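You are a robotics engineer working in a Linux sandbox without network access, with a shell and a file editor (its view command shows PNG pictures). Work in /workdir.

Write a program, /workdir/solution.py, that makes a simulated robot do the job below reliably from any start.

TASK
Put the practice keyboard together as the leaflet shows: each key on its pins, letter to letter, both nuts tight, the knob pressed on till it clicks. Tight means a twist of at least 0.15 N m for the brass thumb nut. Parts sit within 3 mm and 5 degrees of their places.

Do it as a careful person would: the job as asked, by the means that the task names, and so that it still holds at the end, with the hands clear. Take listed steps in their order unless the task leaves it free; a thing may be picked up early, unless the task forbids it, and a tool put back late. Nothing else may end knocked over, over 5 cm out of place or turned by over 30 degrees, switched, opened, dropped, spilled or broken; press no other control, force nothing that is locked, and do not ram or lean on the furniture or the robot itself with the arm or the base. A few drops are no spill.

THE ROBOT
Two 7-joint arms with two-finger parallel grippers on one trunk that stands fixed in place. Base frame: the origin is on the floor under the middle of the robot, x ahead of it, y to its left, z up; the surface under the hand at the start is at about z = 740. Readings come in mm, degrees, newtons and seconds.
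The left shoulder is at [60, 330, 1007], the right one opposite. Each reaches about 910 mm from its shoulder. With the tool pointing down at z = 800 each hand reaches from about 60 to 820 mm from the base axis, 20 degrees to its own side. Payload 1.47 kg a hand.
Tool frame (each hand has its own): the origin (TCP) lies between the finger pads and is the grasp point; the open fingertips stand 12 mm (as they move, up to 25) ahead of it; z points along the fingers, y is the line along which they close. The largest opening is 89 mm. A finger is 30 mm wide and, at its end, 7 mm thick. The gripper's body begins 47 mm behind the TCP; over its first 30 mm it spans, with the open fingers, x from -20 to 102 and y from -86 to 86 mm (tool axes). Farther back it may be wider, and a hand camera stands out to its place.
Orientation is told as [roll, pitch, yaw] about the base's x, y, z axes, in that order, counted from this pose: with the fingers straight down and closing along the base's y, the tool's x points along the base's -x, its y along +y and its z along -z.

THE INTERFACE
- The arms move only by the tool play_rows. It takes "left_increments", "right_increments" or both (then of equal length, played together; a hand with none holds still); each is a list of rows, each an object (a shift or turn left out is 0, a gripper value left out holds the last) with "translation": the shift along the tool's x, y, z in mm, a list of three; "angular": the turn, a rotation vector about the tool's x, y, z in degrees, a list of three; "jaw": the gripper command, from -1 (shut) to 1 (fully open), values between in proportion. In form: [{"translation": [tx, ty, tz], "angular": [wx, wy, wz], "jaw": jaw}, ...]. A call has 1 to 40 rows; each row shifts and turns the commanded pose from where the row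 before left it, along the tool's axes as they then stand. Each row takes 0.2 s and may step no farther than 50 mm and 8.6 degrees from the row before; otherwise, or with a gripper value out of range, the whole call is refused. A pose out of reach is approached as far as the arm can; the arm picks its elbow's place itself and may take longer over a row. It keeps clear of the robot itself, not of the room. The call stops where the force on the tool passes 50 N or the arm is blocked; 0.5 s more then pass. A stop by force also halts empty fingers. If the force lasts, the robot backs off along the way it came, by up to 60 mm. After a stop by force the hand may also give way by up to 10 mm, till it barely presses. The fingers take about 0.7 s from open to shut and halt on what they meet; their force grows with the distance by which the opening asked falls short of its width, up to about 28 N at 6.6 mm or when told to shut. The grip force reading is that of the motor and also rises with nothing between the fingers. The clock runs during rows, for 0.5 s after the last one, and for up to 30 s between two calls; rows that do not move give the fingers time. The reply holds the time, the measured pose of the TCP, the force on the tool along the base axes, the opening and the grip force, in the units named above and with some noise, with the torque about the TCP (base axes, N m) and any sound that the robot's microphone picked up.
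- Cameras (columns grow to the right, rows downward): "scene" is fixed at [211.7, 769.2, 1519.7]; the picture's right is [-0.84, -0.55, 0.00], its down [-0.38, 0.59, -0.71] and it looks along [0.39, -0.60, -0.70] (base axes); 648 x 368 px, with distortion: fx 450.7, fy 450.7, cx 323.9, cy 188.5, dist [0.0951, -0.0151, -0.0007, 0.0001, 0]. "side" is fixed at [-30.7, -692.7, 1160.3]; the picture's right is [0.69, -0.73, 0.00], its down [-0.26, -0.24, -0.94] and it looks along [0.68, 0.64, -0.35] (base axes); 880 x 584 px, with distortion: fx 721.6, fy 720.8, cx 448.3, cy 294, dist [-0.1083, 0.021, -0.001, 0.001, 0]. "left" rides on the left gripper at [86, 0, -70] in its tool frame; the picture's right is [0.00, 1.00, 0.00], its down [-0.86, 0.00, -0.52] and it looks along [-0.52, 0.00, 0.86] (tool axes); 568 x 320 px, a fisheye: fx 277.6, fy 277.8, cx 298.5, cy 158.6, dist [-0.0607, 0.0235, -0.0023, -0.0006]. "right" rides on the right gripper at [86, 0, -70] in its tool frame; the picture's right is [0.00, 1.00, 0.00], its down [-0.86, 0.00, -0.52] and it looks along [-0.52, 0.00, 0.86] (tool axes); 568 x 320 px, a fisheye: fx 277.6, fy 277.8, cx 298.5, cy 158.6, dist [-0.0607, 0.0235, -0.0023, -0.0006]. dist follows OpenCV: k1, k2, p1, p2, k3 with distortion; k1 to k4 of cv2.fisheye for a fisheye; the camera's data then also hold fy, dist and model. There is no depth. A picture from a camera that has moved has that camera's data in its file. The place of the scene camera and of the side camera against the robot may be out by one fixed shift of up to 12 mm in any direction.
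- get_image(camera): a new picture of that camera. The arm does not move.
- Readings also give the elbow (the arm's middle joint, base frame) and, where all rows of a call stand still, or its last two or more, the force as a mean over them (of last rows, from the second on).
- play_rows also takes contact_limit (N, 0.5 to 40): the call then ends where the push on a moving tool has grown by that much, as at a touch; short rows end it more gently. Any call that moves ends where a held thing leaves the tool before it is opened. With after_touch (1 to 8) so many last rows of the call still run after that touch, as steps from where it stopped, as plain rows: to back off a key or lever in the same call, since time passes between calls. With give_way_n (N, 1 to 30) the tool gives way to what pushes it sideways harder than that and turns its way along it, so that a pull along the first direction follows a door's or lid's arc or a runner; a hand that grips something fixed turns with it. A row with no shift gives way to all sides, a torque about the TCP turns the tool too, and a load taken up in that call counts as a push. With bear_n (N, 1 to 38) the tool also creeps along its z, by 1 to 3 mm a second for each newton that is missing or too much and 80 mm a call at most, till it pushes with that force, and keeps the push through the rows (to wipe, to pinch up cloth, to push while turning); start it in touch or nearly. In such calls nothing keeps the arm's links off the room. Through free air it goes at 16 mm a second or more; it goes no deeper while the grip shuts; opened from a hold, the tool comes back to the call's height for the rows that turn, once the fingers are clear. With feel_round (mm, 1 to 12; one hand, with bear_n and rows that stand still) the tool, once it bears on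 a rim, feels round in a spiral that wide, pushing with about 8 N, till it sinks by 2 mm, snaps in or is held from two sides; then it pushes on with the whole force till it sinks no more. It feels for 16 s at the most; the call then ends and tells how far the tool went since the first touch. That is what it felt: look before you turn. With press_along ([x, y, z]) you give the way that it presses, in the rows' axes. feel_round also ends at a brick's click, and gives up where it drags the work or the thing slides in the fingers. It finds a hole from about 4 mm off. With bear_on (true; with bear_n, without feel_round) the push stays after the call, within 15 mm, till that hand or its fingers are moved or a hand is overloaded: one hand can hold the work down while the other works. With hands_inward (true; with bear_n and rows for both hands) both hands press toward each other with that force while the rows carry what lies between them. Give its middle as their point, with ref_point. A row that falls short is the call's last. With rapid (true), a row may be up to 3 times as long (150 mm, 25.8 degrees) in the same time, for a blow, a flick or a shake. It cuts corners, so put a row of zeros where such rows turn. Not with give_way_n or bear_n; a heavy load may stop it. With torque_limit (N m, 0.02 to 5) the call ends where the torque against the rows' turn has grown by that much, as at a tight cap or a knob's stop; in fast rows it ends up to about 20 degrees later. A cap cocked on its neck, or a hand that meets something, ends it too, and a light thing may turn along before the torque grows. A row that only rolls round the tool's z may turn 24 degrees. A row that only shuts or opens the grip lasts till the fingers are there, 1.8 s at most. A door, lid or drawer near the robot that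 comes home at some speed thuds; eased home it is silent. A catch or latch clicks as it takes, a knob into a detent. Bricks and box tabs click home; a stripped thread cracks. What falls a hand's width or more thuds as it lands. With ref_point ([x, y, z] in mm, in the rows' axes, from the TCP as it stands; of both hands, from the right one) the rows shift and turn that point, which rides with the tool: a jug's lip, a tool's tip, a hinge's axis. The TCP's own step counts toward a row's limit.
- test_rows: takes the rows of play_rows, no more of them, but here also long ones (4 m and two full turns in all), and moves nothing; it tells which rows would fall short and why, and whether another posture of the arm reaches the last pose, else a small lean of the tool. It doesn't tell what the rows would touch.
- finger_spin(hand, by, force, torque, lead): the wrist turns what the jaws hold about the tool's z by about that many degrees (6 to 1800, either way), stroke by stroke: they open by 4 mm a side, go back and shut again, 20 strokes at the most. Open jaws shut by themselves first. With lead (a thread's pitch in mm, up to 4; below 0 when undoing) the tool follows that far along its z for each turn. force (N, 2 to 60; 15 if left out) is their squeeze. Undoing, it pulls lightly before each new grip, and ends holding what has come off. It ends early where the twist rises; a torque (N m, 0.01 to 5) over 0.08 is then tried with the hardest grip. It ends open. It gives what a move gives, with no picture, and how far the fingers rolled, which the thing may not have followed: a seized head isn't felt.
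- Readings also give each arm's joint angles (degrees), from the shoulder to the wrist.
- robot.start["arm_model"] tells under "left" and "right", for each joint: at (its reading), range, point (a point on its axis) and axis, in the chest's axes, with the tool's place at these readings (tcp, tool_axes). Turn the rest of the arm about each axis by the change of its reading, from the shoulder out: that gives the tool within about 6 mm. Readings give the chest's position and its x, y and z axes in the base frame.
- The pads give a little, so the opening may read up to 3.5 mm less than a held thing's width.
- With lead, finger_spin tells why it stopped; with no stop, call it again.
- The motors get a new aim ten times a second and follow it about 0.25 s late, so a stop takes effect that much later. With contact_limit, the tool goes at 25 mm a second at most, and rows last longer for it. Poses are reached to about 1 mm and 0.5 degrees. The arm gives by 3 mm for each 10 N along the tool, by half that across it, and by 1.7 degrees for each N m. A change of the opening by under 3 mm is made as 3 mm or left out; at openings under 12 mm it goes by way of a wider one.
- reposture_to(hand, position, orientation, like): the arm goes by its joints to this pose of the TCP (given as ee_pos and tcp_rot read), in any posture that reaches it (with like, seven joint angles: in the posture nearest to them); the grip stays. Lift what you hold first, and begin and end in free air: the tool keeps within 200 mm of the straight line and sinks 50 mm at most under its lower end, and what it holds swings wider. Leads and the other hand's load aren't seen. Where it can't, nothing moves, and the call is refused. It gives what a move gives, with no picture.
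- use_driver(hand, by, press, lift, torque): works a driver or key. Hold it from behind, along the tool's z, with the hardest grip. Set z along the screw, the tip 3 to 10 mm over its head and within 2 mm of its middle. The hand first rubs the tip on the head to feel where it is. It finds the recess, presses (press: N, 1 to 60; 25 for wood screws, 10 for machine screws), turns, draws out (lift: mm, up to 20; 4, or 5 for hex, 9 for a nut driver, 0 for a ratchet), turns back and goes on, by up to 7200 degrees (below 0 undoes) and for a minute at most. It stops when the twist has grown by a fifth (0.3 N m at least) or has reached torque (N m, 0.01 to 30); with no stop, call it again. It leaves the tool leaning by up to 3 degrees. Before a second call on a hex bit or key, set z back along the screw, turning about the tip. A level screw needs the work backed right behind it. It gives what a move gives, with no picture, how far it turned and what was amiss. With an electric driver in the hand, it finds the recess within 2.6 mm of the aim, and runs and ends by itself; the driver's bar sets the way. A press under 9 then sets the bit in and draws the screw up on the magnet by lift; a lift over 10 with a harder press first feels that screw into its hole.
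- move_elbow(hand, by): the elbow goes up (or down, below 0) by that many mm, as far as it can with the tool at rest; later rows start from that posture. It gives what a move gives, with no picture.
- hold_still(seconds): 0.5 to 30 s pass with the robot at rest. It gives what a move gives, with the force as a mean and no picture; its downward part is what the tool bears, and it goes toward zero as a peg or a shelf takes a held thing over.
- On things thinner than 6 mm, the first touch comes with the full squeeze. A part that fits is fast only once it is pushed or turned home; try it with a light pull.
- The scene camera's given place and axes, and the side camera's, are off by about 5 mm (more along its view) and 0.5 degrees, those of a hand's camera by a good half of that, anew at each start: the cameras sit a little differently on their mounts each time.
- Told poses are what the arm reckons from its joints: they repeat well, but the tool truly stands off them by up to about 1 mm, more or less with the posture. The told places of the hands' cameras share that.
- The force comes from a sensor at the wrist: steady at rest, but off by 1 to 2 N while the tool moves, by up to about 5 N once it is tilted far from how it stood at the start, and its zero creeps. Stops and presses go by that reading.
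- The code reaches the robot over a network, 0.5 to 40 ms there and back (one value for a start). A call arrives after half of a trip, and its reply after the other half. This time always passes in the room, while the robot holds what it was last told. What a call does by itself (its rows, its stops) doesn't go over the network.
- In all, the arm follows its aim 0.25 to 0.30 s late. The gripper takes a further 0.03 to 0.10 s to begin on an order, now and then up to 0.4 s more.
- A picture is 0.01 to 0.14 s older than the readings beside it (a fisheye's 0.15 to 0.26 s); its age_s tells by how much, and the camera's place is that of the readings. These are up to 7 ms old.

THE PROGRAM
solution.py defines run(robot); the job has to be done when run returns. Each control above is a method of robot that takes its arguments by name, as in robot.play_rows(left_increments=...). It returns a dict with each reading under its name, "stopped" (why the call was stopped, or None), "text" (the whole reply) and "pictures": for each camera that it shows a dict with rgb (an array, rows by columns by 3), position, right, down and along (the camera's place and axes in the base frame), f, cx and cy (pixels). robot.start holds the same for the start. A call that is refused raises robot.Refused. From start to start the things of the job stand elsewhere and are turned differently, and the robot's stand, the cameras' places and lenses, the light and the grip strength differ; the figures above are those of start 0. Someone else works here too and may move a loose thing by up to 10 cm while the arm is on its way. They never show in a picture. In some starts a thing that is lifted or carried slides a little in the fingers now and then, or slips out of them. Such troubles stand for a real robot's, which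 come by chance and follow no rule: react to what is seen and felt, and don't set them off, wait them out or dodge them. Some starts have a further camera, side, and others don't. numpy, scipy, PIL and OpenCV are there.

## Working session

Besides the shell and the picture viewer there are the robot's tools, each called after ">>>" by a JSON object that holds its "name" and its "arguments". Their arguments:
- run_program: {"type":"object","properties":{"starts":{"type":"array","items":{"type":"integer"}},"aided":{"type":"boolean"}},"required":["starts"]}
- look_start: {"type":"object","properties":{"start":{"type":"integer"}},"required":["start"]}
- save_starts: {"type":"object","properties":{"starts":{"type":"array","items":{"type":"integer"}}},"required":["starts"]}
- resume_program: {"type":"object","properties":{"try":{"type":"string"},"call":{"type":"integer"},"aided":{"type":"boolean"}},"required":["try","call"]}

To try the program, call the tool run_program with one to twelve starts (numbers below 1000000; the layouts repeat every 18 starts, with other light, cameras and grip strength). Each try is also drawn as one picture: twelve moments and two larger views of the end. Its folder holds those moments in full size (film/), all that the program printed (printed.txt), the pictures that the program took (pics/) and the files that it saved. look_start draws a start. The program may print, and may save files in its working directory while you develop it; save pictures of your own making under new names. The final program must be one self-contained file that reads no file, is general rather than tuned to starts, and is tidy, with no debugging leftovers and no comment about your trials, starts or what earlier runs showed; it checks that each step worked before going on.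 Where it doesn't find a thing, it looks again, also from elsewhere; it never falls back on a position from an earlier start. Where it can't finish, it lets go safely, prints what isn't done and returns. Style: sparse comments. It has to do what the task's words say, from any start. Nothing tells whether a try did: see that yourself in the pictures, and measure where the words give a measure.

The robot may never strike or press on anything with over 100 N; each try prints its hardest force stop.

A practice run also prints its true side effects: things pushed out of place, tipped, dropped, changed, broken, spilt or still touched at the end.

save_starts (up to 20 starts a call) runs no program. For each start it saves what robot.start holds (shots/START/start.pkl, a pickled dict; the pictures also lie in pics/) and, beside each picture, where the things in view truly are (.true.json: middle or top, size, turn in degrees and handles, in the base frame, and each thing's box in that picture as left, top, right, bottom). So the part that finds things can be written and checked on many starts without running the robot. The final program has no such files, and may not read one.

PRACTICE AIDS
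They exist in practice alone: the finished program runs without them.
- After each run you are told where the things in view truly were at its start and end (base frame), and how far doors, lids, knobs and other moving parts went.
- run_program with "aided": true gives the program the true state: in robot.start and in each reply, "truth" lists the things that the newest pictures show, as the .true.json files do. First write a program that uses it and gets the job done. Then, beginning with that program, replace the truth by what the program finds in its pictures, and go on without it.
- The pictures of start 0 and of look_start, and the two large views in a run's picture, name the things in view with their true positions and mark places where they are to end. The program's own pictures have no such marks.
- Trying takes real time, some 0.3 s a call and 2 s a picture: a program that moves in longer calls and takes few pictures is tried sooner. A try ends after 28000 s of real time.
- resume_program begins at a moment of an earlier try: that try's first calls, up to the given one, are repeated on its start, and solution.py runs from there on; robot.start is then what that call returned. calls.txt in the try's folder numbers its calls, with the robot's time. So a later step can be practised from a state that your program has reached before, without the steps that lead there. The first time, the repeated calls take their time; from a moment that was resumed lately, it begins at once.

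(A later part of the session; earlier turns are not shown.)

```bash
cd /workdir/dev; cat p4_plan.py; cat harness.py; cat x_drop.py
```

```text
# ---------------------------------------------------------------- room to move

STUDS, STUD_Z, SHAFT, SHAFT_Z = ((-137.6, 64.0), (134.3, 64.0)), 60.0, (-112.5, 3.8), 52.0
BASE = Shape("base", [slab(BASE_X, BASE_Y, (0, DECK_Z))]
             + [slab((x - 3, x + 3), (y - 3, y + 3), (DECK_Z, STUD_Z)) for x, y in (*STUDS, SHAFT)])
WALLS = Shape("walls", [slab(xs, (WELL_Y[0], BASE_Y[1]), (0, DECK_Z)) for xs in ((BASE_X[0], WELL_X[0]), (WELL_X[1], BASE_X[1]))]
              + [slab(WELL_X, (WELL_Y[1], BASE_Y[1]), (0, DECK_Z))])


def disc(radius):
    return cv2.getStructuringElement(cv2.MORPH_ELLIPSE, (2 * round(radius / Chart.step) + 1,) * 2)


def finger_points(opening, tip):
    half = opening / 2
    one = np.vstack([box(np.linspace(-15, 15, 5), (half, half + 7), (tip,)),
                     box((-12, 0, 12), (half + 12,), (tip - 18,)), box((-15, 0, 15), (half + 18,), (tip - 40,)),
                     box((-15, 15), (half + 30, half + 42), (tip - 60,))])
    return np.vstack([one, one * (1, -1, 1)])


BODY_POINTS = np.vstack([box((-20, 20), np.linspace(-45, 45, 7), (-47,)),
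                         box(np.linspace(38, 102, 5), (-30, -15, 0, 15, 30), (-47,)), box((102,), (-30, 0, 30), (-77,)),
                         circle((0, 0, -120), 55)[::2], circle((0, 0, -220), 55)[::2]])


def hand_points(opening, tip=None):
    return np.vstack([finger_points(opening, tip or tip_length(opening)), BODY_POINTS])


def heights_of(parts):
    heights = np.zeros(Chart.size, np.float32)
    for part in parts:
        for piece in part.shape.pieces:
            corners = apply(part.pose, np.vstack(piece))
            hull = cv2.convexHull(np.round(Chart.cells(corners)[:, ::-1]).astype(np.int32))
            heights = np.maximum(heights, cv2.fillConvexPoly(0 * heights, hull, float(corners[:, 2].max() - TABLE)))
    return heights


def room_on(bare, cover, parts):
    """For each cell, how far it lies from all that was seen to be neither table top nor a part; below 0 inside."""
    known = cv2.morphologyEx(bare.astype(np.uint8), cv2.MORPH_OPEN, disc(6)) | cv2.dilate(
        (heights_of(parts) > 0).astype(np.uint8), disc(4))
    count, labels = cv2.connectedComponents(known)
    known = labels == 1 + np.argmax(np.bincount(labels.ravel(), minlength=2)[1:])
    other = cv2.morphologyEx((~known & (cover > 0.01)).astype(np.uint8), cv2.MORPH_OPEN, disc(20))
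    return Chart.step * (cv2.distanceTransform(1 - other, cv2.DIST_L2, 3) - cv2.distanceTransform(other, cv2.DIST_L2, 3))


class Relief:
    """Tells how near a set of points comes to the parts on the table and to whatever else stands there."""
    CLASH = 1000

    def __init__(self, parts, room):
        heights = heights_of(parts)
        self.layers = [(cv2.dilate(heights, disc(margin)), over, cost)
                       for margin, over, cost in ((2, 2, self.CLASH), (4, 4, 60), (8, 6, 30), (18, 12, 12))]
        self.room = room

    def highest(self, points):
        return TABLE + self.layers[2][0][Chart.index(points)]

    def crowding(self, points):
        cells, z = Chart.index(points), points[..., 2] - TABLE
        cost = (np.maximum(30 - (self.room[cells] + np.clip(0.3 * z, 0, 20) * (z < 140) + 999 * (z > 320)).min(-1), 0) / 3) ** 2
        for heights, over, price in self.layers:
            top = heights[cells]
            cost = cost + price * ((top > 0) & (z < top + over)).any(-1)
        return cost


# ---------------------------------------------------------------- choosing grips

TIP_FROM, TIP_TO = 50, -25


class Grip:
    """How a hand takes a part: the tool's pose in the part's frame before and after the fingers shut."""

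    def __init__(self, arm, before, after, width, opening, cost):
        self.arm, self.before, self.after, self.width, self.opening, self.cost = arm, before, after, width, opening, cost


def twins(shape, pose):
    """The poses in which the part looks and fits the same."""
    return [pose @ flat(0, 0, 0, yaw) for yaw in range(0, 360, 15 if spins(shape) else 180 if shape is PANEL else 360)]


def span(key, y):
    """The middle and the width of a key between fingers at this place along it."""
    xs = key.edges.points[np.abs(key.edges.points[:, 1] - y) < 15, 0]
    return (xs.min() + xs.max()) / 2, np.ptp(xs)


def turning_hold(shape):
    """Like fitting_hold for a tumbled part: a round one is to be tipped over, a key handed to the other hand."""
    if is_round(shape):
        width, lean = np.ptp(shape.corners[:, 1]), math.radians(TIP_FROM)
        inset = (shape.middle[2] - 2 - 4 * math.cos(lean)) / math.sin(lean)
        return tool(shape.middle, 0, (0, TIP_FROM)) @ frame((15 - inset, 0, 4 - tip_length(width))), width
    y = 62 if shape.upright is BLACK_KEY else 15
    x, width = span(shape, y)
    return tool((x, y, 2.5 + tip_length(width)), 90), width


def waiting_pose(side):
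    return tool((460, 200 * side, 900), 180)


def offering_pose(shape, side):
    """How the hand of this side holds out a tumbled part, its top toward the other hand."""
    taker = tool((460, 0, 900), 180, (side * abs(shape.angle) / 2, 0))
    return taker @ inverse(shape.roll @ fitting_hold(shape.upright)[0])


def fitting_hold(shape):
    """The tool's pose in the part's frame for fitting it, and the width between the fingers."""
    if shape.angle:
        return turning_hold(shape)
    if shape in WHITE_KEYS:
        place, depth, yaw, width = (0, -44), 8, 90, 22.5
    elif shape is BLACK_KEY:
        place, depth, yaw, width = (0, 14), 13, 90, 11.5
    elif shape is PANEL:
        place, depth, yaw, width = (40, 0), 9.5, 0, 50
    else:
        place, depth, yaw, width = (0, 0), 12, 0, shape.high[0] - shape.low[0]
    return tool((*place, shape.high[2] - depth + tip_length(width)), yaw), width


def handles(shape):
    """Where a part can be taken just to carry it: x, y, the fingers' yaw, the width, the cost."""
    if is_round(shape):
        return [(0, 0, yaw, np.ptp(shape.corners[:, 1]), 0) for yaw in range(0, 360, 360 if spins(shape) else 180)]
    if shape is PANEL:
        return [(x, 0, 0, 50, (x / 10) ** 2) for x in range(-120, 121, 20)]
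    places = [(y, *span(shape, y)) for y in ((-14, 5, 25, 42, 64) if shape.upright is BLACK_KEY else (-64, -46, -4, 20, 44, 64))]
    return [(x, y, yaw, width, abs(y - shape.middle[1]) / 6) for y, x, width in places for yaw in (90, -90)]


def strain(arm, poses, spare=9):
    """How hard these poses are on the arm; a hand may lean steeply only in the middle of the table."""
    slack, bend, wind = arm.slack(poses), arm.bend(poses), 180 - np.abs(arm.winding(poses) - 180)
    across, aside = -arm.side * poses[..., 1, 3], np.abs(poses[..., 1, 3] - WRIST_LENGTH * poses[..., 1, 2])
    cost = np.maximum(25 - slack, 0) + 3 * np.maximum(16 - wind, 0) + 3 * np.maximum(22 - bend, 0) + np.maximum(across - 120, 0) / 2
    steep = (poses[..., 2, 2] > -0.7) & ((wind < 80) | (aside > 280))
    for place, radius in arm.balked:
        cost = cost + 200 * (np.linalg.norm(poses[..., :2, 3] - place, axis=-1) < radius)
    return np.where((slack < 7) | (bend < 10) | (wind < spare) | (across > 190) | steep, Relief.CLASH, cost)


def turning(arm, poses, others):
    return np.abs(arm.winding(poses) - arm.winding(others))


def fitting_costs(arm, shape, poses, seats, relief):
    """For a part at each pose: what it costs this arm to fit it, with which opening and on which seat."""
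    hold, width = fitting_hold(shape)
    takes, puts = poses @ hold, np.array(seats) @ hold
    crowding = np.array([relief.crowding(carry(takes, hand_points(width + gap, tip_length(width)))) + price
                         for gap, price in ((16, 0), (8, 15))])
    ways = (strain(arm, puts, 5) + turning(arm, takes[:, None], puts[None]) / 20
            + np.linalg.norm(takes[:, None, :2, 3] - puts[:, :2, 3], axis=-1) / 30)
    return strain(arm, takes) + 20 * arm.parked + crowding.min(0) + ways.min(1), width + np.array([16, 8])[crowding.argmin(0)], ways.argmin(1)


def plan_fitting(arms, part, seats, relief):
    """The best way to take a part and fit it in one go: the grip, the part's pose for it and the seat."""
    poses, plans = np.array(twins(part.shape, part.pose)), []
    hold, width = fitting_hold(part.shape)
    for arm in arms:
        costs, openings, chosen = fitting_costs(arm, part.shape, poses, seats, relief)
        i = costs.argmin()
        plans.append((Grip(arm, hold, hold, width, openings[i], costs[i]), poses[i], seats[chosen[i]]))
    return min(plans, key=lambda plan: plan[0].cost)


def carrying_grips(arm, part, relief):
    """Ways to take a part with a leaning hand, best first."""
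    shape, found = part.shape, []
    skews = (0,) if is_round(shape) else (0, -10, 10, -20, 20) if shape is PANEL else (0, -12, 12, -24, 24, -36, 36)
    rolls = (0,) if is_round(shape) else (0, -3, 3, -6, 6) if shape is PANEL else (0, -5, 5, -10, 10)
    angles = np.array(list(itertools.product(skews, range(-36, 37, 4), rolls)), float)
    leans = Rotation.from_euler("YX", angles[:, 1:], degrees=True).as_matrix() @ DOWN
    itself = Relief([part], np.full(Chart.size, 99.0))
    for twin in twins(shape, np.eye(4)):
        for x, y, yaw, width, price in handles(shape):
            tip = tip_length(width)
            lift = 2.5 - (leans @ finger_points(width + 12, tip)[:10].T)[:, 2].min(1).clip(
                None, (leans @ (finger_points(width + 12, tip)[:10] * (1, -1, 1)).T)[:, 2].min(1))
            before, after = (np.tile(np.eye(4), (len(angles), 1, 1)) for _ in range(2))
            for poses, turns in ((before, yaw + angles[:, 0]), (after, yaw + 0 * angles[:, 0])):
                poses[:, :3, :3] = Rotation.from_euler("z", turns[:, None], degrees=True).as_matrix() @ leans
                poses[:, :3, 3] = (x, y, 0) - poses[:, :3, 2] * (tip - 7)
                poses[:, 2, 3] = lift
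                poses[:] = twin @ poses
            takes = part.pose @ before
            cost = strain(arm, takes) + price + np.abs(angles) @ (1.5, 1.0, 6.0)
            for skew in skews:
                chosen = np.nonzero((angles[:, 0] == skew) & (cost < Relief.CLASH))[0]
                if not len(chosen):
                    continue
                opening = width / math.cos(math.radians(skew)) + 30 * math.tan(math.radians(abs(skew))) + 12
                body = carry(takes[chosen], BODY_POINTS)
                swung = np.array([part.pose @ twin @ flat(x, y, 0, skew * share) @ frame((-x, -y, 0)) for share in (0.5, 1)])
                total = (cost[chosen] + relief.crowding(carry(takes[chosen], hand_points(opening, tip)))
                         + itself.crowding(body) + Relief.CLASH * (body[..., 2].min(1) < TABLE + 8)
                         + (relief.crowding(carry(swung, shape.edges.points)).max() if skew else 0))
                i = chosen[total.argmin()]
                found.append(Grip(arm, before[i], after[i], width, opening, total.min()))
    return sorted(found, key=lambda grip: grip.cost)


def plan_staging(arms, part, grip, seats, relief):
    """Where to lay down a part held like this so that it can be fitted from there: the cost and the pose."""
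    shape = part.shape
    x, y, yaw = (grid.ravel() for grid in np.mgrid[290:720:24, -360:600:24, 0:360:30])
    spots = np.tile(np.eye(4), (len(x), 1, 1))
    spots[:, :3, :3] = Rotation.from_euler("z", yaw[:, None], degrees=True).as_matrix()
    spots[:, :3, 3] = np.stack([x, y, TABLE + 0 * x], 1)
    puts, take = spots @ grip.after, part.pose @ grip.before
    cost = (strain(grip.arm, puts) + turning(grip.arm, puts, take) / 15
            + np.linalg.norm(puts[:, :2, 3] - take[:2, 3], axis=1) / 25 + np.maximum(380 - x, 0) / 4)
    low, high = shape.low - 8, shape.high + 8
    floor = box(*(np.linspace(low[i], high[i], int((high[i] - low[i]) / 15) + 2) for i in (0, 1)), (0,))
    good = np.nonzero(cost < Relief.CLASH)[0]
    cost[good] += 2 * relief.crowding(carry(spots[good], floor))
    good = np.nonzero(cost < Relief.CLASH)[0]
    cost[good] += relief.crowding(carry(puts[good], hand_points(grip.width + 14)))
    flips = twins(shape, np.eye(4))[::6 if is_round(shape) else 1]
    cost[good] += np.min([fitting_costs(arm, shape, spots[good] @ flip, seats[::len(seats) // 4 + 1], relief)[0]
                          for arm in arms for flip in flips], 0)
    return cost.min(), spots[cost.argmin()]


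def plan_fetching(arms, part, seats, relief):
    """The best way to bring a part to where it can be taken for fitting: the grip and the spot."""
    plans = []
    for arm in arms:
        for grip in carrying_grips(arm, part, relief)[:1]:
            cost, spot = plan_staging(arms, part, grip, seats, relief)
            grip.cost += cost
            plans.append((grip, spot))
    return min(plans, key=lambda plan: plan[0].cost, default=(None, None))


def plan_dragging(arms, part, relief):
    """The best way to draw a part into the open with the shut fingertips on its top: the cost, arm, pose and shift."""
    shape, plans = part.shape, []
    y = 54 if shape is BLACK_KEY else -46 if shape.upright in WHITE_KEYS else 0
    top = apply(part.pose, (0, y, KEY_TOP if shape is BLACK_KEY else shape.high[2])) + tip_length(0) * UP
    points = apply(part.pose, shape.edges.points)
    for shift in circle((0, 0, 0), 36):
        way = sum(relief.crowding(points[:, None] + share * shift).mean() for share in (0.15, 0.4, 0.7, 1, 1))
        for arm, yaw in itertools.product(arms, range(0, 360, 90)):
            start = tool(top, yaw_of(part.pose) + yaw)
            ends = np.array([start, shifted(start, shift)])
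            hand = (strain(arm, ends) + relief.crowding(carry(ends, hand_points(0)))).max()
            plans.append((way + hand, arm, start, shift))
    return min(plans, key=lambda plan: plan[0])


# ---------------------------------------------------------------- development harness
import pickle as _pk, time as _tm
_LOG = open('log.txt', 'w')
_VIEWS = []
_NOW = [0.0, 0]
def log(*a):
    np.set_printoptions(precision=2, suppress=True, linewidth=200)
    print(f'[{_NOW[1]} {_NOW[0]:.0f}]', *a, file=_LOG, flush=True)
class _Spy:
    def __init__(s, r):
        s._r = r; s.start = r.start; s.Refused = r.Refused; s._calls = open('mycalls.txt', 'w')
    def __getattr__(s, name):
        f = getattr(s._r, name)
        def call(**k):
            r = f(**k)
            _NOW[1] += 1; _NOW[0] = r.get('time', _NOW[0])
            h = k.get('hand') or ('left' if 'left_increments' in k else 'right' if 'right_increments' in k else None)
            opts = {a: (len(b) if a.endswith('increments') else b) for a, b in k.items()}
            extra = ' | '.join(l for l in r['text'].split('\n') if not l.startswith(('time', 'left_', 'right_', 'chest', 'left joints', 'right joints')))
            rd = ' '.join(str(r.get(h + '_' + q)) for q in ('ee_pos', 'tcp_rot', 'ft_force', 'moment', 'gripper_width', 'finger_force', 'joint angles', 'elbow')) if h and name != 'test_rows' else ''
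            print(_NOW[1], _NOW[0], name, opts, rd, extra, file=s._calls, flush=True)
            return r
        return call
def dump(v, name='survey.pkl'):
    d = dict(vars(v)); d['rgb'] = cv2.imencode('.png', v.rgb.astype(np.uint8))[1]; d['call'] = _NOW[1]
    d = {k: x for k, x in d.items() if k not in ('masks', 'classes', 'cold')}
    with open(name, 'ab') as f: _pk.dump(d, f)
_look = Arm.look
def _look2(self):
    v = _look(self)
    dump(v, 'views.pkl')
    _VIEWS.append(1); v.number = len(_VIEWS) - 1
    log('view', v.number, self.name)
    return v
Arm.look = _look2
SHAPES = {s.name: s for s in WHITE_KEYS + [BLACK_KEY, PANEL, NUT, KNOB, BASE]}
RESUME = None
LIMIT, SKIP = 1e9, ()
def skipped(job, shape): return shape.name in SKIP
def checkpoint(job):
    part = lambda p: {k: (v.name if k == 'shape' else v) for k, v in vars(p).items() if k != 'views'}
    d = {k: v for k, v in vars(job).items() if k not in ('arms', 'loose', 'fitted', 'views', 'arm', 'held')}
    d['which'] = job.arms.index(job.arm)
    d['parts'] = [[part(p) for p in l] for l in (job.loose, job.fitted, [job.held] if job.held else [])]
    d['armstate'] = [{k: v for k, v in vars(a).items() if k not in ('robot', 'reply')} for a in job.arms]
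    import gzip
    _pk.dump(d, gzip.open(f'state_{_NOW[1]}.pkl', 'wb')); log('checkpoint', _NOW[1])
def restore(job):
    if not RESUME: return False
    import gzip
    d = _pk.load(gzip.open(f'/workdir/runs/{RESUME[0]}/state_{RESUME[1]}.pkl', 'rb')); _NOW[1] = RESUME[1]
    for a, st in zip(job.arms, d.pop('armstate')): vars(a).update(st)
    held = []
    for l, ps in zip((job.loose, job.fitted, held), d.pop('parts')):
        for st in ps:
            p = Part(SHAPES[st.pop('shape')], st['pose']); vars(p).update(st); l.append(p)
    job.arm = job.arms[d.pop('which')]; job.held = held[0] if held else None
    vars(job).update(d)
    return True
_run = run
def run(robot):
    t = _tm.time()
    try:
        _run(_Spy(robot))
    finally:
        log('real', _tm.time() - t, 'cpu', _tm.process_time())

_rng = np.random.default_rng()
DRILL = [('black key', 2), *[(str(n), 1) for n in _rng.choice(NOTES, 3, replace=False)], ('nut', 2), ('knob', 2)]
FIT = False
class Done(Exception): pass
_DROPS = {}
_pick = Job.pick
def _pick2(self, shape):
    seat = _pick(self, shape)
    arm = self.arm
    if not shape.angle and _DROPS.get(shape.name, 0) > 0:
        _DROPS[shape.name] -= 1
        up = arm.within_reach(raised(arm.aim, 95), 20)
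        roll = _rng.uniform(45, 70)
        tries = [frame(up[:3, 3], turn([0, 0, y]) @ up[:3, :3]) for y in (0, 30, -30, 60, -60, 90, -90, 120, -120)]
        tries = [(u, u @ frame(axes=turn([s * roll, 0, 0]))) for u in tries for s in (1, -1)]
        ok = lambda g: (arm.slack(g) > 30 and arm.bend(g) > 15 and 70 < arm.winding(g) < 290
                        and -280 < g[1, 3] - WRIST_LENGTH * g[1, 2] and g[0, 3] - WRIST_LENGTH * g[0, 2] < 680)
        tries = [t for t in tries if ok(t[1]) and 40 < arm.winding(t[0]) < 320]
        arm.follow([up])
        if tries:
            up = tries[0][0]; arm.move(up); arm.follow([tries[0][1]])
        arm.rest(); arm.resync()
        log('DROP', shape.name, round(roll) if tries else 0, arm.pose[:3, 3])
        arm.play([{'jaw': 0.5}])
        arm.follow([up])
        raise Trouble('provoked')
    if not shape.angle and not FIT:
        self.put_aside(); raise Done
    return seat
Job.pick = _pick2
def _assemble(self):
    for name, count in DRILL:
        shape = SHAPES[name]; _DROPS[name] = count; setbacks, recovered = 0, True
        log('DRILL', name)
        while setbacks < 6:
            try:
                if not recovered:
                    self.free_hand(); self.search(shape); recovered = True
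                    if shape in self.missing(): log('LOST', name); break
                self.fit(shape)
            except Done:
                log('DONE', name, setbacks); break
            except Trouble as trouble:
                log('TROUBLE', trouble, self.arm.pose[:3, 3]); checkpoint(self)
                setbacks, recovered = setbacks + ('provoked' not in str(trouble)), False
        else:
            log('GAVEUP', name); self.free_hand()
Job.assemble = _assemble
_fit = Job.fit
def _fit2(self, shape):
    for _ in range(4):
        ways = [p.shape for p in self.loose if p.shape.upright is shape and p.shape.angle]
        if ways:
            self.pick(ways[0]); (self.tip_over if is_round(shape) else self.hand_over)()
    _fit(self, shape)
Job.fit = _fit2
```

```bash
cd /workdir/dev; sed -n 1,400p p5_job.py
```

```text
# ---------------------------------------------------------------- the job

STEPS = ([(BLACK_KEY, [(SLOT_X[slot], 0, SEAT_Z) for slot in BLACK_SLOTS])]
         + [(shape, [(LOW_C_X + index * PITCH, 0, SEAT_Z)]) for index, shape in enumerate(WHITE_KEYS)]
         + [(PANEL, [(*np.mean(STUDS, 0), DECK_Z)]), (NUT, [(*stud, DECK_Z + 12) for stud in STUDS]), (KNOB, [(*SHAFT, DECK_Z)])])
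SWEEPS = {"left": ((-50, -190), (-80, 170), (-330, 250), (-380, 110), (-370, -30), (-340, -170)),
          "right": ((290, 250), (320, 110), (320, -30), (280, -170))}
TWIST = 0.22
SLIDE = 6.0

# Offsets from a seat (x, y, yaw) that are tried in turn till a part goes down.
KEY_TRIES = ((0, -0.25, 0), (0, -0.9, 0), (0.8, -0.3, 0), (-0.8, -0.3, 0), (0, 0.6, 0), (0, -0.3, 0.7), (0, -0.3, -0.7), (0, -1.8, 0))
PANEL_TRIES = ((0, 0, 0), (1.1, 0, 0), (-1.1, 0, 0), (0, 1, 0), (0, -1, 0), (0, 0, 0.45), (0, 0, -0.45), (2.3, 0, 0), (-2.3, 0, 0))
ROUND_TRIES = ((0, 0, 0), *circle((0, 0, 0), 1.6, 5), *circle((0, 0, 0), 3.2, 9))


class Job:
    def __init__(self, robot):
        self.arms = [Arm(robot, "left"), Arm(robot, "right")]
        self.arm, self.base, self.held, self.focus = self.arms[0], None, None, None
        self.loose, self.fitted = [], []
        self.room = np.full(Chart.size, 99.0)

    # -- moving about

    def relief(self, without=None):
        return Relief([Part(BASE, self.base)] + [part for part in self.fitted + self.loose if part is not without], self.room)

    def other(self, arm):
        return self.arms[arm is self.arms[0]]

    def arm_for(self, place):
        return self.other(self.arm) if place[1] * self.arm.side < -120 else self.arm

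    def park(self, arm):
        if not arm.parked:
            self.arm = arm
            if self.base is None:
                arm.move(raised(arm.aim, max(0, 1120 - arm.aim[2, 3]) * (abs(arm.aim[1, 3]) > 380)), arm.home)
            else:
                self.travel(arm.home)
            arm.parked = True

    def use(self, arm):
        self.park(self.other(arm))
        self.arm, arm.parked = arm, False
        return arm

    def travel(self, goal, opening=None):
        """Goes up, across and down to a pose by the way that keeps best clear of everything."""
        arm, part = self.arm, self.held
        points = hand_points(max(opening or 0, arm.opening))
        if part:
            points = np.vstack([points, apply(inverse(part.hold), part.shape.edges.points[::2] - SLIDE * UP)])
        relief, hub, routes = self.relief(), self.base[:2, 3] - (110, 0), []
        for height, pulls in itertools.product((20, 44, 68, 90, 130), ((0, 0), (0.4, 0), (0, 0.4), (0.4, 0.4), (0.9, 0.9))):
            ends = [raised(pose, max(0, TABLE + height - apply(pose, points)[:, 2].min())) for pose in (arm.aim, goal)]
            inner = [tool(pose[:3, 3] + (*(pull * (hub - pose[:2, 3])), 0), split(pose)[0], split(pose)[1] * (1 - pull))
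                     for pose, pull in zip(ends, pulls) if pull]
            across = [arm.within_reach(pose, 4) for pose in [ends[0]] + inner + [ends[1]]]
            poses = arm.path(across)
            risen = np.array(poses[len(arm.path(across[:1])) - 1:])
            swept = carry(risen, points)
            crowding = relief.crowding(np.concatenate([swept[:1], *np.linspace(swept[1:], swept[:-1], 4, endpoint=False)]))
            faults = (300 * (np.abs(arm.winding(risen) - 180) > 176).any() + 20 * max(0, 8 - arm.bend(risen).min())
                      + 60 * max(0, TABLE + 14 - swept[..., 2].min()))
            routes.append((crowding.max() + crowding.sum() / 50 + faults + len(poses) / 2 + height / 10, across))
        cost, across = min(routes, key=lambda route: route[0])
        if cost > 100: log('travel', arm.name, round(cost), len(across), goal[:3, 3])  #dev
        goals = [arm.aim] + across + [goal]
        goals = [b for a, b in zip(goals, goals[1:]) if not np.allclose(a, b, atol=1e-3)]
        arm.move(*goals or [goal], opening=opening)
        arm.lift_elbow()

    # -- looking

    def set_up(self):
        """Calibrates each hand's camera on the base and looks the table over."""
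        views = []
        for arm in self.arms:
            self.use(arm)
            views += [self.calibrate()] + self.sweep()
        chart = self.take_stock(views)
        self.room = room_on(chart.bare, chart.cover, self.loose + [Part(BASE, self.base)])
        if self.missing():
            self.take_stock(views + self.sweep_all((50, -70), 35))

    def calibrate(self):
        arm = self.arm
        for x, y in ((570, 90), (620, 150), (520, 0), (620, -100), (520, 280)):
            arm.move(arm.eye_on((x, y, TABLE + FLOOR_Z), 290, 0), opening=89)
            views = [arm.look()]
            fits = [locate_base(views[0])]
            if fits[0] is None:
                continue
            for back, distance, yaw, pitch in ((-60, 165, 0, -5), (-70, 220, 90, 0)):
                arm.move(arm.eye_on(apply(fits[0].pose, (22, back, FLOOR_Z)), distance, yaw * arm.side, pitch))
                views.append(arm.look())
                fits.append(locate_base(views[-1]))
            if all(fits):
                fit = calibrate(views, fits)
                log('cal', fit.x[:10], fit.pose[:3, 3], round(yaw_of(fit.pose), 2), round(fit.share(), 2))  #dev
                if fit.share() > 0.7:
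                    arm.mount, self.base = fit.mount, fit.pose
                    views[0].pose = nudged(views[0].told, arm.mount)
                    return views[0]
        raise Trouble("the keyboard's base was not found")

    def survey(self, target, yaw=0, distance=305):
        goal = self.arm.eye_on((*target[:2], TABLE), distance, yaw * self.arm.side, 6)
        self.travel(goal, None if self.held else 89)
        return self.arm.look()

    def sweep(self, shift=(0, 0), yaw=0):
        return [self.survey(apply(self.base, (x + shift[0], y + shift[1], 0)), yaw) for x, y in SWEEPS[self.arm.name]]

    def sweep_all(self, shift=(0, 0), yaw=0):
        views = []
        for arm in sorted(self.arms, key=lambda arm: arm.parked):
            self.use(arm)
            views += self.sweep(shift, yaw)
        return views

    def stock(self):
        return {shape: len(places) - count_of(shape, self.fitted) for shape, places in STEPS}

    def missing(self):
        return [shape for shape, count in self.stock().items() if count_of(shape, self.loose) < count]

    def take_stock(self, views, fallen=False, refuted=()):
        """Brings the list of loose parts up to date; fallen ones may have tumbled or landed on the keyboard."""
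        for v in views: dump(v)  #dev
        chart, base = Chart(views), Part(BASE, self.base)
        chart.clear_off(base)
        self.loose = choose_parts(find_parts(views, chart, self.stock(), self.loose), self.stock(), [base, *refuted])
        if fallen and self.missing():
            for part in self.loose:
                chart.clear_off(part)
            guesses = [part for shape in self.missing() if shape in TUMBLED for part in guess_tumbled(views, chart, shape)]
            if {NUT, KNOB} & set(self.missing()):
                guesses += strays_on(base, self.fitted, views)
            log('guesses', *[f'{p.shape.name}/{p.shape.angle}{p.centre[:2].round()}{p.merit:.2f}' for p in guesses])  #dev
            self.loose = choose_parts(self.loose + guesses, self.stock(), [base, *refuted])
        log('parts', len(views), *[f'{p.shape.name}{p.shape.angle or ""}{p.centre[:2].round()}{p.merit:.2f}' for p in self.loose], 'MISSING' * bool(self.missing()), *[s.name for s in self.missing()])  #dev
        return chart

    def search(self, shape):
        """Looks round where things went wrong, and then everywhere, till all parts of this shape are found."""
        if self.focus is not None:
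            self.use(self.arm_for(self.focus))
            self.review(shape, [self.survey(self.focus + (ahead, 0, 0), yaw) for ahead, yaw in ((70, 0), (-70, 0), (-30, 60))])
        for shift, yaw in (((0, 0), 0), ((50, -70), 35)):
            if shape in self.missing():
                self.review(shape, self.sweep_all(shift, yaw))
        self.focus = None

    def review(self, shape, views):
        """Takes stock anew and inspects each part of this shape that has turned up on the table."""
        refuted = []
        for _ in range(3):
            known = self.loose
            self.take_stock(views, True, refuted)
            fresh = [part for part in self.loose if part.shape.upright is shape and part.pose[2, 3] < TABLE + 20
                     and not any(old.shape is part.shape and math.dist(old.centre, part.centre) < 5 for old in known)]
            wrong = [part for part in fresh if not self.inspect(part)]
            if not wrong:
                return
            refuted += wrong

    def inspect(self, part):
        """Looks at a part from three sides to learn how it lies; strikes it off the list if it is not there."""
        arm, shape = self.use(self.arm_for(part.centre)), part.shape.upright
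        goals = np.array([arm.eye_on(part.centre, 190, yaw_of(part.pose) + yaw, most=345) for yaw in (0, 180, 90, 270)])
        free = (self.relief().crowding(carry(goals, hand_points(89))) < 30) & (goals[:, 2, 2] < -0.75) & (arm.bend(goals) > 10)
        views = []
        for goal in sorted(goals[free][:3], key=lambda goal: turning(arm, goal, arm.aim)):
            self.travel(goal, 89)
            views.append(arm.look())
        seen = best_way(views, [shape, *TUMBLED.get(shape, ())], *part.centre[:2], yaw_of(part.pose)) if views else part
        log('inspect', shape.name, part.shape.angle, '->', seen.shape.angle, len(views), round(seen.merit, 2), seen.centre, round(yaw_of(seen.pose)))  #dev
        if seen.merit < 0.5:
            self.loose.remove(part)
            return False
        part.shape, part.pose, part.merit = seen.shape, seen.pose, seen.merit
        return True

    def landmarks(self, view, base):
        """The marks on the base and on what is fitted to it, as far as they are in plain sight."""
        outline = base_outline(True)
        for part in self.fitted:
            outline.join(part.shape.marks.only(np.isin(part.shape.marks.tags, ("dot", "stripe"))), part.place)
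        points = apply(base, outline.points)
        hidden = Part(WALLS, base).hides(view, points)
        for part in self.fitted:
            hidden |= Part(part.shape, base @ frame(part.place)).hides(view, points)
        if self.held:
            hidden |= Part(self.held.shape, view.tool @ inverse(self.held.hold)).hides(view, points)
        return outline.only(~hidden)

    def sight_base(self, view, guess=None):
        """Brings the base's pose up to date from a picture; tells whether the base was there."""
        guess = self.base if guess is None else guess
        marks = self.landmarks(view, guess)
        choices = [(marks.only(marks.tags != "stripe"), 0.4)] + [(marks, 0.001)] * ("stripe" in marks.tags)
        for (marks, lift), reaches in itertools.product(choices, ((4, 3, 2, 1.5), (12, 8, 5, 3, 2, 1.5))):
            fit = fit_pose([view], marks, guess, (3, 3, lift, 0.01, 0.01, 1), reaches)
            log('base', fit.x, fit.count('dot'), fit.count('slot'), fit.count('stripe'), round(fit.share(), 2), fit.doubt[[0, 1, 5]])  #dev
            if fit.count() > 40 and fit.share() > 0.6 and fit.doubt[5] < 0.1:
                self.base = flat(*fit.pose[:2, 3], TABLE, yaw_of(fit.pose))
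                for part in self.fitted:
                    part.pose = self.base @ frame(part.place)
                return True
        return False

    def find_base(self):
        for yaw in (0, 40, 80):
            view = self.survey(apply(self.base, (0, -50, 0)), yaw, 270)
            if self.sight_base(view) or (guess := spot_base(view)) is not None and self.sight_base(view, guess):
                return
        raise Trouble("the keyboard's base was not found")

    def sight_held(self, view):
        """Corrects the held part's side and yaw from a picture; it may have slid down in the fingers."""
        part = self.held
        spread = ((0.4, 0.4, 3, 0.3, 0.5, 0.4) if part.shape is PANEL else (0.4, 0.5, 3, 0.1, 0.1, 0.01) if is_round(part.shape)
                  else (0.4, 0.4, 3, 0.5, 0.3, 0.4))
        fit = max((fit_shape([view], part.shape, raised(view.tool @ inverse(part.hold), -slide), spread, ((6, 4), (2, 1.5)))
                   for slide in (0, SLIDE / 2, SLIDE)), key=Fit.count)
        change = difference(part.hold, inverse(fit.pose) @ view.tool)
        log('held', change, fit.count(), round(fit.share(), 2), 'dot', fit.count('dot'), self.arm.opening)  #dev
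        if fit.share() < 0.3:
            raise Trouble(f"the {part.shape.name} has shifted in the fingers")
        part.hold = nudged(part.hold, change * (0, 0.6, 0, 0, 0, 0.7))

    def sits(self, view, shape, seat):
        """Whether a picture shows a part of this shape on its seat."""
        if shape is BLACK_KEY:
            top, floor, felt = (hue_of(view.sample(view.pixels(apply(seat, points)))) for points in (
                box((-2.5, 2.5), np.linspace(-18, 34, 10), (27,)), box((-8, 0, 8), (-68, -36), (-2,)), box((-8, 0, 8), (-57, -47), (0,))))
            floor, felt = np.median(floor, 0), np.median(felt, 0)
            apart = np.minimum(*(np.linalg.norm(top - hue, axis=1) for hue in (floor, felt))) / np.linalg.norm(floor - felt)
            log('seated black', np.percentile(apart, (20, 50)))  #dev
            return np.percentile(apart, 30) > 0.16
        tilt = (0.01, 0.01) if is_round(shape) else (0.2, 1.5) if shape is PANEL else (2, 0.3)
        fit = fit_shape([view], shape, seat, (0.4, 0.4, 3, *tilt, 0.3), ((6, 4), (2, 1.5)))
        apart = np.linalg.norm(apply(fit.pose, shape.corners) - apply(seat, shape.corners), axis=1).max()
        log('seated', shape.name, fit.x, round(apart, 1), fit.count(), round(fit.share(), 2), 'dot', fit.count('dot'))  #dev
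        share, gap = (0.35, 5) if shape is PANEL else (0.5, 3.5)
        return fit.share() > share and apart < gap and (shape not in WHITE_KEYS or fit.share("dot") > 0.4)

    # -- taking and laying down

    def take(self, part, grip):
        arm, shape = self.use(grip.arm), part.shape
        self.focus = part.centre
        self.travel(arm.within_reach(backed(part.pose @ grip.before, 60)), max(60, grip.opening))
        view = arm.look()
        seen = refound(view, shape, part.pose)
        other = refound(view, KNOB if shape is NUT else NUT, part.pose).merit if shape in (NUT, KNOB) else 0
        log('take', shape.name, shape.angle, round(seen.merit, 2), round(other, 2), difference(part.pose, seen.pose))  #dev
        if seen.merit < max(0.45, other - 0.25):
            self.loose.remove(part)
            raise Trouble(f"the {shape.name} is not where it was")
        moved = difference(part.pose @ grip.before, seen.pose @ grip.before)
        part.pose = seen.pose
        if not within(moved, 25, 15):
            self.focus = None
            raise Trouble(f"the {shape.name} lies another way")
        goal = part.pose @ grip.before
        points = apply(goal, hand_points(grip.opening))
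        clear = (self.relief().highest(points) - points[:, 2]).clip(apply(part.pose, shape.corners)[:, 2].max() - points[:, 2]).max()
        clear = 6 - clear / goal[2, 2]
        arm.move(backed(goal, clear + 15), backed(goal, clear), opening=grip.opening)
        self.loose.remove(part)
        left = arm.touch(goal, 4, 4)
        if left > 3 or not within(difference(goal, arm.pose), 4, 2) or abs(arm.grip(0) - grip.width) > 2.5:
            log('missed', left, arm.opening)  #dev
            for each in self.arms:
                each.balked.append((goal[:2, 3], 12))
            arm.grip(grip.opening)
            arm.move(backed(arm.aim, clear))
            raise Trouble(f"the fingers missed the {shape.name}")
        log('gripped', left, arm.opening, difference(goal, arm.pose))  #dev
        part.hold, part.width = nudged(grip.after, difference(goal, arm.pose) * (1, 0, 1, 0, 1, 0)), arm.opening
        self.held = part
        arm.follow([raised(arm.aim, 12)], 6)
        self.check_grip()

    def holding(self):
        if self.arm.opening > 5 and self.arm.read("finger_force") < 8:
            self.arm.rest()
        return self.arm.opening > 5 and self.arm.read("finger_force") > 8

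    def check_grip(self):
        if not self.holding() or abs(self.arm.opening - self.held.width) > 3.5:
            raise Trouble(f"the {self.held.shape.name} slipped")

    def let_go(self, gap):
        self.arm.grip(self.arm.opening + gap)
        self.held = None

    def lay(self, spot):
        arm, part = self.arm, self.held
        goal = spot @ part.hold
        self.focus = spot[:3, 3]
        self.travel(raised(goal, 16))
        left = arm.touch(raised(goal, -3), 2, 2)
        log('laid', left, arm.opening)  #dev
        if not self.holding():
            raise Trouble(f"the {part.shape.name} slipped")
        self.let_go(14)
        part.pose = spot
        self.loose.append(part)
        arm.move(backed(arm.aim, 40))

    def fetch(self, part, seats, attempt):
        grip, spot = plan_fetching(self.arms, part, seats, self.relief(part))
        if grip is None or grip.cost > min(Relief.CLASH, 400 * (1 + attempt)):
            return self.drag(part)
        log('fetch', part.shape.name, grip.arm.name, round(grip.cost), grip.before[:3, 3], split(grip.before), spot[:3, 3], round(yaw_of(spot)))  #dev
        self.take(part, grip)
        self.lay(spot)

    def drag(self, part):
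        cost, arm, start, shift = plan_dragging(self.arms, part, self.relief(part))
        log('drag', part.shape.name, arm.name, round(cost), start[:3, 3], shift)  #dev
        self.focus = part.centre
        if cost > Relief.CLASH:
            raise Trouble(f"the {part.shape.name} cannot be taken where it lies")
        self.use(arm)
        self.travel(raised(start, 30), 0)
        arm.touch(raised(start, -3), 3, 3)
        if arm.pose[2, 3] < start[2, 3] + 4:
            arm.bear(arm.rows([shifted(arm.aim, shift)], 4), 5)
        log('dragged', arm.pose[:3, 3] - start[:3, 3], arm.load)  #dev
        arm.move(raised(arm.aim, 30))
        self.loose.remove(part)
        self.search(part.shape)

    def put_aside(self):
        part = self.held
        part.pose = self.arm.aim @ inverse(part.hold)
        grip = Grip(self.arm, part.hold, part.hold, part.width, part.width + 14, 0)
        self.lay(plan_staging(self.arms, part, grip, self.seats(part.shape), self.relief())[1])

    # -- righting what has tumbled

    def tip_over(self):
        """Lays a held nut or knob down a quarter turn nearer to upright."""
        part = self.held
        shape = part.shape.upright if part.shape.angle == 90 else TUMBLED[part.shape.upright][0]
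        part.hold = frame(shape.middle + 2 * UP, turn([0, TIP_TO - TIP_FROM, 0])) @ shifted(part.hold, -part.shape.middle)
        part.shape = shape
        self.put_aside()
        self.inspect(part)

    def hand_over(self):
        """Passes a held key to the other hand, which takes it from its top side and lays it down."""
        giver, taker, part = self.arm, self.other(self.arm), self.held
        hold, width = fitting_hold(part.shape.upright)
        hold = backed(hold, -2)
        self.travel(waiting_pose(giver.side))
        giver.move(offering_pose(part.shape, giver.side) @ part.hold)
        goal = giver.aim @ inverse(part.hold) @ part.shape.roll @ hold
        taker.parked = False
        taker.move(waiting_pose(taker.side), backed(goal, 40), opening=width + 24)
        giver.rest()
        self.check_grip()
        left = taker.touch(goal, 4, 4)
        if left > 3 or abs(taker.grip(0) - width) > 2.5:
            log('missed', left, taker.opening)  #dev
            raise Trouble(f"the other hand missed the {part.shape.name}")
        log('handed', giver.name, giver.opening, taker.opening, taker.load, taker.error())  #dev
        self.arm, part.shape, part.hold, part.width = taker, part.shape.upright, hold, taker.opening
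        self.dismiss(giver)
        taker.rest()
        self.check_grip()
        self.put_aside()

    def dismiss(self, arm):
        """Takes one hand away from where the two have met."""
        arm.rest()
        arm.resync()
        arm.grip(arm.opening + 20)
        arm.move(backed(arm.aim, 45), waiting_pose(arm.side), arm.home)
        arm.lift_elbow()
        arm.parked = True

    # -- fitting

    def free_places(self, shape):
        return [place for place in dict(STEPS)[shape] if all(part.place != place for part in self.fitted)]

    def seats(self, shape):
        """The poses that a part is to be brought to next."""
        if shape.angle:
            return [waiting_pose(side) @ inverse(fitting_hold(shape)[0]) for side in (1, -1)
                    if is_round(shape) or offering_pose(shape, side)[2, 2] > -0.3]
```

```bash
cd /workdir/dev; sed -n 400,700p p5_job.py
```

```text
                    if is_round(shape) or offering_pose(shape, side)[2, 2] > -0.3]
        seats = [seat for place in self.free_places(shape) for seat in twins(shape, self.base @ frame(place))]
        return [seat for seat in seats if abs(wrap(yaw_of(seat))) < 35] if is_round(shape) else seats

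    def pick(self, shape):
        """Takes a part of this shape for its next step, fetching it nearer first if need be; tells its seat."""
        for attempt in range(4):
            seats = self.seats(shape)
            plans = [(part, *plan_fitting(self.arms, part, seats, self.relief(part))) for part in self.loose if part.shape is shape]
            if not plans:
                raise Trouble(f"no {shape.name} was found")
            part, grip, pose, seat = min(plans, key=lambda plan: plan[1].cost)
            log('plan', shape.name, shape.angle, part.centre, grip.arm.name, round(grip.cost), grip.opening)  #dev
            if grip.cost < 150 * (1 + attempt):
                part.pose = pose
                self.take(part, grip)
                return seat
            self.fetch(part, seats, attempt)
        raise Trouble(f"the {shape.name} could not be brought within reach")

    def fit(self, shape):
        """Fits one part of this shape."""
        for part, place in itertools.product(self.loose, self.free_places(shape)):
            if is_round(shape) and is_round(part.shape) and math.dist(part.centre[:2], apply(self.base, place)[:2]) < 8:
                self.loose.remove(part)
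                return self.finish(shape, place)
        for _ in range(4):
            ways = [part.shape for part in self.loose if part.shape.upright is shape]
            if ways and shape not in ways:
                self.pick(min(ways, key=lambda way: abs(way.angle)))
                (self.tip_over if is_round(shape) else self.hand_over)()
        seat = self.pick(shape)
        local = inverse(self.base) @ seat
        place = min(self.free_places(shape), key=lambda place: math.dist(place, local[:3, 3]))
        {PANEL: self.fit_panel, NUT: self.fit_nut, KNOB: self.fit_knob}.get(shape, self.fit_key)(local)
        self.note(shape, place)

    def note(self, shape, place):
        part = Part(shape, self.base @ frame(place))
        part.place = place
        self.fitted.append(part)

    def finish(self, shape, place):
        """Goes on with a nut or the knob that already stands on its post."""
        hold = fitting_hold(shape)[0]
        options = itertools.product(self.arms, (flat(*place, 90 + yaw) for yaw in (-30, 0, 30)))
        arm, local = min(options, key=lambda option: strain(option[0], self.base @ option[1] @ hold) + 20 * option[0].parked)
        self.use(arm)
        self.travel(raised(self.base @ local @ hold, 45), 40)
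        view = arm.look()
        self.sight_base(view)
        self.focus = apply(self.base, place)
        if max(rated([view], shape, raised(self.base @ local, height)).merit for height in (1, 5)) < 0.45:
            raise Trouble(f"the {shape.name} is not where it was")
        if shape is NUT:
            arm.settle(raised(self.base @ local @ hold, 26))
            if arm.touch(raised(arm.aim, -22), 3, 3) > 3:
                arm.follow([raised(arm.aim, 25)])
                raise Trouble("the fingers missed the nut")
            self.tighten(local)
        else:
            self.click_on(local, self.base @ local)
        self.note(shape, place)

    def hover(self, local, offset):
        """Brings the held part near its seat and looks at both; tells the seat's pose."""
        part = self.held
        self.travel(self.base @ shifted(local, offset) @ part.hold)
        view = self.arm.look()
        self.check_grip()
        if part.shape is not BLACK_KEY:
            self.sight_held(view)
        if not self.sight_base(view):
            self.find_base()
            self.travel(self.base @ shifted(local, offset) @ part.hold)
            view = self.arm.look()
        self.focus = apply(self.base, local[:3, 3])
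        return self.base @ local

    def descend(self, goal, height):
        """Comes straight down to a pose from this height; tells how far above it something was in the way."""
        arm = self.arm
        arm.settle(raised(goal, height))
        stopped = arm.touch(raised(arm.aim, goal[2, 3] - arm.pose[2, 3]), 3, 2)
        log('down', round(arm.pose[2, 3] - goal[2, 3], 1), difference(goal, arm.pose), arm.load)  #dev
        self.check_grip()
        return arm.pose[2, 3] - goal[2, 3] if stopped else 0.0

    def lower(self, seat, height, enough, tries, drop=None):
        """Lowers the held part to a pose, or by a drop below any earlier stop; it follows a sideways push or tries offsets."""
        arm, calm = self.arm, self.arm.load
        for x, y, yaw in tries:
            goal = seat @ flat(x, y, 0, yaw) @ self.held.hold
            for _ in range(3):
                left = self.descend(goal, height)
                if left < enough:
                    return
                if drop:
                    enough = max(enough, left - drop)
                load, height = arm.load - calm, left + 3
                arm.follow([raised(arm.aim, 3)])
                push = np.linalg.norm(load[:2])
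                if push < 1.5:
                    break
                goal = frame(goal[:3, 3] + (*(0.7 * load[:2] / push), 0), turn([0, 0, np.clip(load[5], -0.3, 0.3)]) @ goal[:3, :3])
        raise Trouble(f"the {self.held.shape.name} did not go down")

    def press(self, top, force):
        """Pushes on a point from above with the shut fingers; tells how far above it they stopped."""
        arm = self.arm
        goal = frame(top + tip_length(0) * UP, arm.aim[:3, :3])
        arm.move(raised(goal, 18), opening=0)
        arm.touch(raised(goal, -2), 3, 2)
        if force > 3:
            arm.touch(raised(arm.aim, -force / 2), force, 1)
        log('pressed', force, arm.clicked, difference(goal, arm.pose), arm.load)  #dev
        arm.move(raised(goal, 18))

    def seen_in_place(self, shape, local, pose=None):
        """Looks, from a second side if need be, whether a part sits on its seat."""
        arm = self.arm
        arm.move(raised(arm.aim, 20))
        for yaw in (0, 35):
            if pose is None or yaw:
                pose = arm.eye_on(apply(self.base @ local, shape.middle * (1, 1, 0)), 230 if shape is PANEL else 190, yaw * arm.side)
            self.travel(pose, 80)
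            view = arm.look()
            self.sight_base(view)
            if self.sits(view, shape, self.base @ local):
                return True
            log('NOT SEATED')  #dev
        return False

    def confirm(self, shape, local, pose, spots):
        """Checks a part that was let go over its pins; if it has stuck, presses it down lightly at these spots."""
        above = raised(self.arm.aim, 45)
        if not self.seen_in_place(shape, local, pose):
            for spot in spots:
                self.travel(frame(apply(self.base @ local, spot) + 60 * UP, above[:3, :3]))
                self.press(apply(self.base @ local, spot), 3)
            if not self.seen_in_place(shape, local):
                raise Trouble(f"the {shape.name} is not on its pins")

    def fit_key(self, local):
        shape = self.held.shape
        if shape is BLACK_KEY:
            self.lower(raised(self.hover(local, (0, -26, 32)), -0.5), 26, 7, KEY_TRIES)
            self.let_go(7)
            self.confirm(shape, local, shifted(self.arm.aim, (-30, 0, 50)), [(0, 10, 27)])
        else:
            self.lower(raised(self.hover(local, (0, 0, 36)), 8.5), 26, 4, KEY_TRIES)
            self.let_go(7)
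            self.confirm(shape, local, raised(self.arm.aim, 50), [(0, -46, KEY_TOP)])

    def fit_panel(self, local):
        seat = self.hover(local, (0, -30, 34))
        self.arm.move(raised(seat, 34) @ self.held.hold)
        self.lower(raised(seat, 8), 21, 4, PANEL_TRIES)
        self.let_go(10)
        self.confirm(PANEL, local, self.arm.eye_on(apply(self.base, (0, 10, DECK_Z)), 230, 0, 5), [(x, 0, 12) for x in (0, -90, 90)])

    def fit_nut(self, local):
        """Turns the nut on its stud under a light push till a light pull shows that the thread has taken."""
        arm, height = self.arm, 17
        seat = self.hover(local, (0, 0, 27))
        seat = seat @ flat(0, 0, 0, max(0, 150 - arm.wind) * (arm.side > 0))
        for offset in ROUND_TRIES:
            goal = shifted(seat, offset) @ self.held.hold
            height = self.descend(goal, height) + 5
            arm.bear([{"angular": [0, 0, 15]}] * 8, 4)
            log('borne', arm.pose[2, 3] - goal[2, 3], arm.load)  #dev
            arm.follow([raised(arm.aim, 1.5)])
            if arm.touch(raised(arm.aim, 7), 4.5, 1.2):
                log('caught', arm.pose[2, 3] - goal[2, 3], arm.load)  #dev
                self.held = None
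                return self.tighten(local)
            log('free', arm.pose[2, 3] - goal[2, 3], arm.load)  #dev
        raise Trouble("the nut did not take its thread")

    def tighten(self, local):
        arm = self.arm
        goal = self.base @ local @ fitting_hold(NUT)[0]  #dev
        for _ in range(4):
            stopped = arm.call("finger_spin", hand=arm.name, by=1800, force=15, torque=TWIST, lead=0.8)
            arm.resync()
            log('spun', difference(goal, arm.pose), arm.opening, stopped, arm.reply['text'].partition('fingers rolled')[2].split()[:4])  #dev
            if stopped:
                break
        arm.grip(36)
        if not (self.seen_in_place(NUT, local) and "rose to the torque" in (stopped or "")):
            raise Trouble("the nut did not come tight")

    def fit_knob(self, local):
        arm = self.arm
        seat = self.hover(local, (0, 0, 28))
        arm.clicked = False
        goal = seat @ self.held.hold
        left = self.descend(goal, 17)
        if left > 6.4:
            arm.follow([raised(arm.aim, 7)])
            top = self.descend(goal @ frame((0, 6, 0)), left + 7)
            arm.follow([raised(arm.aim, 3)])
            self.lower(seat, top + 3, top - 1.4, ROUND_TRIES, 1.4)
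        arm.touch(raised(arm.aim, -8), 10, 1.5)
        log('pushed', arm.clicked, difference(seat @ self.held.hold, arm.pose), arm.load)  #dev
        self.let_go(10)
        arm.move(raised(arm.aim, 30))
        self.click_on(local, seat)

    def click_on(self, local, seat):
        arm = self.arm
        for force in (20, 32, 40):
            if not arm.clicked:
                self.press(apply(seat, (0, 0, KNOB.high[2])), force)
        if not (self.seen_in_place(KNOB, local) and arm.clicked):
            raise Trouble("the knob did not click on")

    # -- the whole

    def free_hand(self):
        arm = self.arm
        if not self.other(arm).parked:
            self.dismiss(self.other(arm))
        arm.rest()
        arm.resync()
        if self.held and self.holding() and not arm.touch(raised(arm.aim, 20 * (arm.aim[2, 3] < TABLE + 120) + 1), 6, 2):
            arm.unflip()
            arm.unwind()
            return self.put_aside()
        if self.held:
            self.held, self.focus = None, arm.pose[:3, 3]
            arm.grip(arm.opening + 10)
        arm.touch(raised(arm.aim, max(1, TABLE + 120 - arm.aim[2, 3])), 8, 5)
        arm.unflip()
        arm.unwind()

    def assemble(self):
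        for shape, _ in STEPS:
            if skipped(self, shape): continue  #dev
            setbacks, recovered = 0, True
            while self.free_places(shape):
                try:
                    if not recovered:
                        self.free_hand()
                        self.search(shape)
                        recovered = True
                        checkpoint(self)  #dev
                    if _NOW[0] > LIMIT: return  #dev
                    self.fit(shape)
                    checkpoint(self)  #dev
                except Trouble as trouble:
                    log('TROUBLE', trouble, self.arm.pose[:3, 3])  #dev
                    checkpoint(self)  #dev
                    setbacks, recovered = setbacks + 1, False
                    if setbacks > 8:
                        raise

    def withdraw(self):
        """Lays down what is held and takes both hands clear."""
        for _ in range(3):
            with contextlib.suppress(Trouble):
                if self.held or self.arm.pose[2, 3] < TABLE + 100:
                    self.free_hand()
                for arm in sorted(self.arms, key=lambda arm: arm is not self.arm):
                    self.park(arm)
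                return


def run(robot):
    job = Job(robot)
    try:
        if not restore(job):  #dev
            job.set_up()
        checkpoint(job)  #dev
        job.assemble()
    except Trouble as trouble:
        print("Stopped:", trouble)
    job.withdraw()
    left = [f"{count} x {shape.name}" for shape, count in job.stock().items() if count]
    print("Not fitted: " + ", ".join(left) if left else "The keyboard is together.")
```

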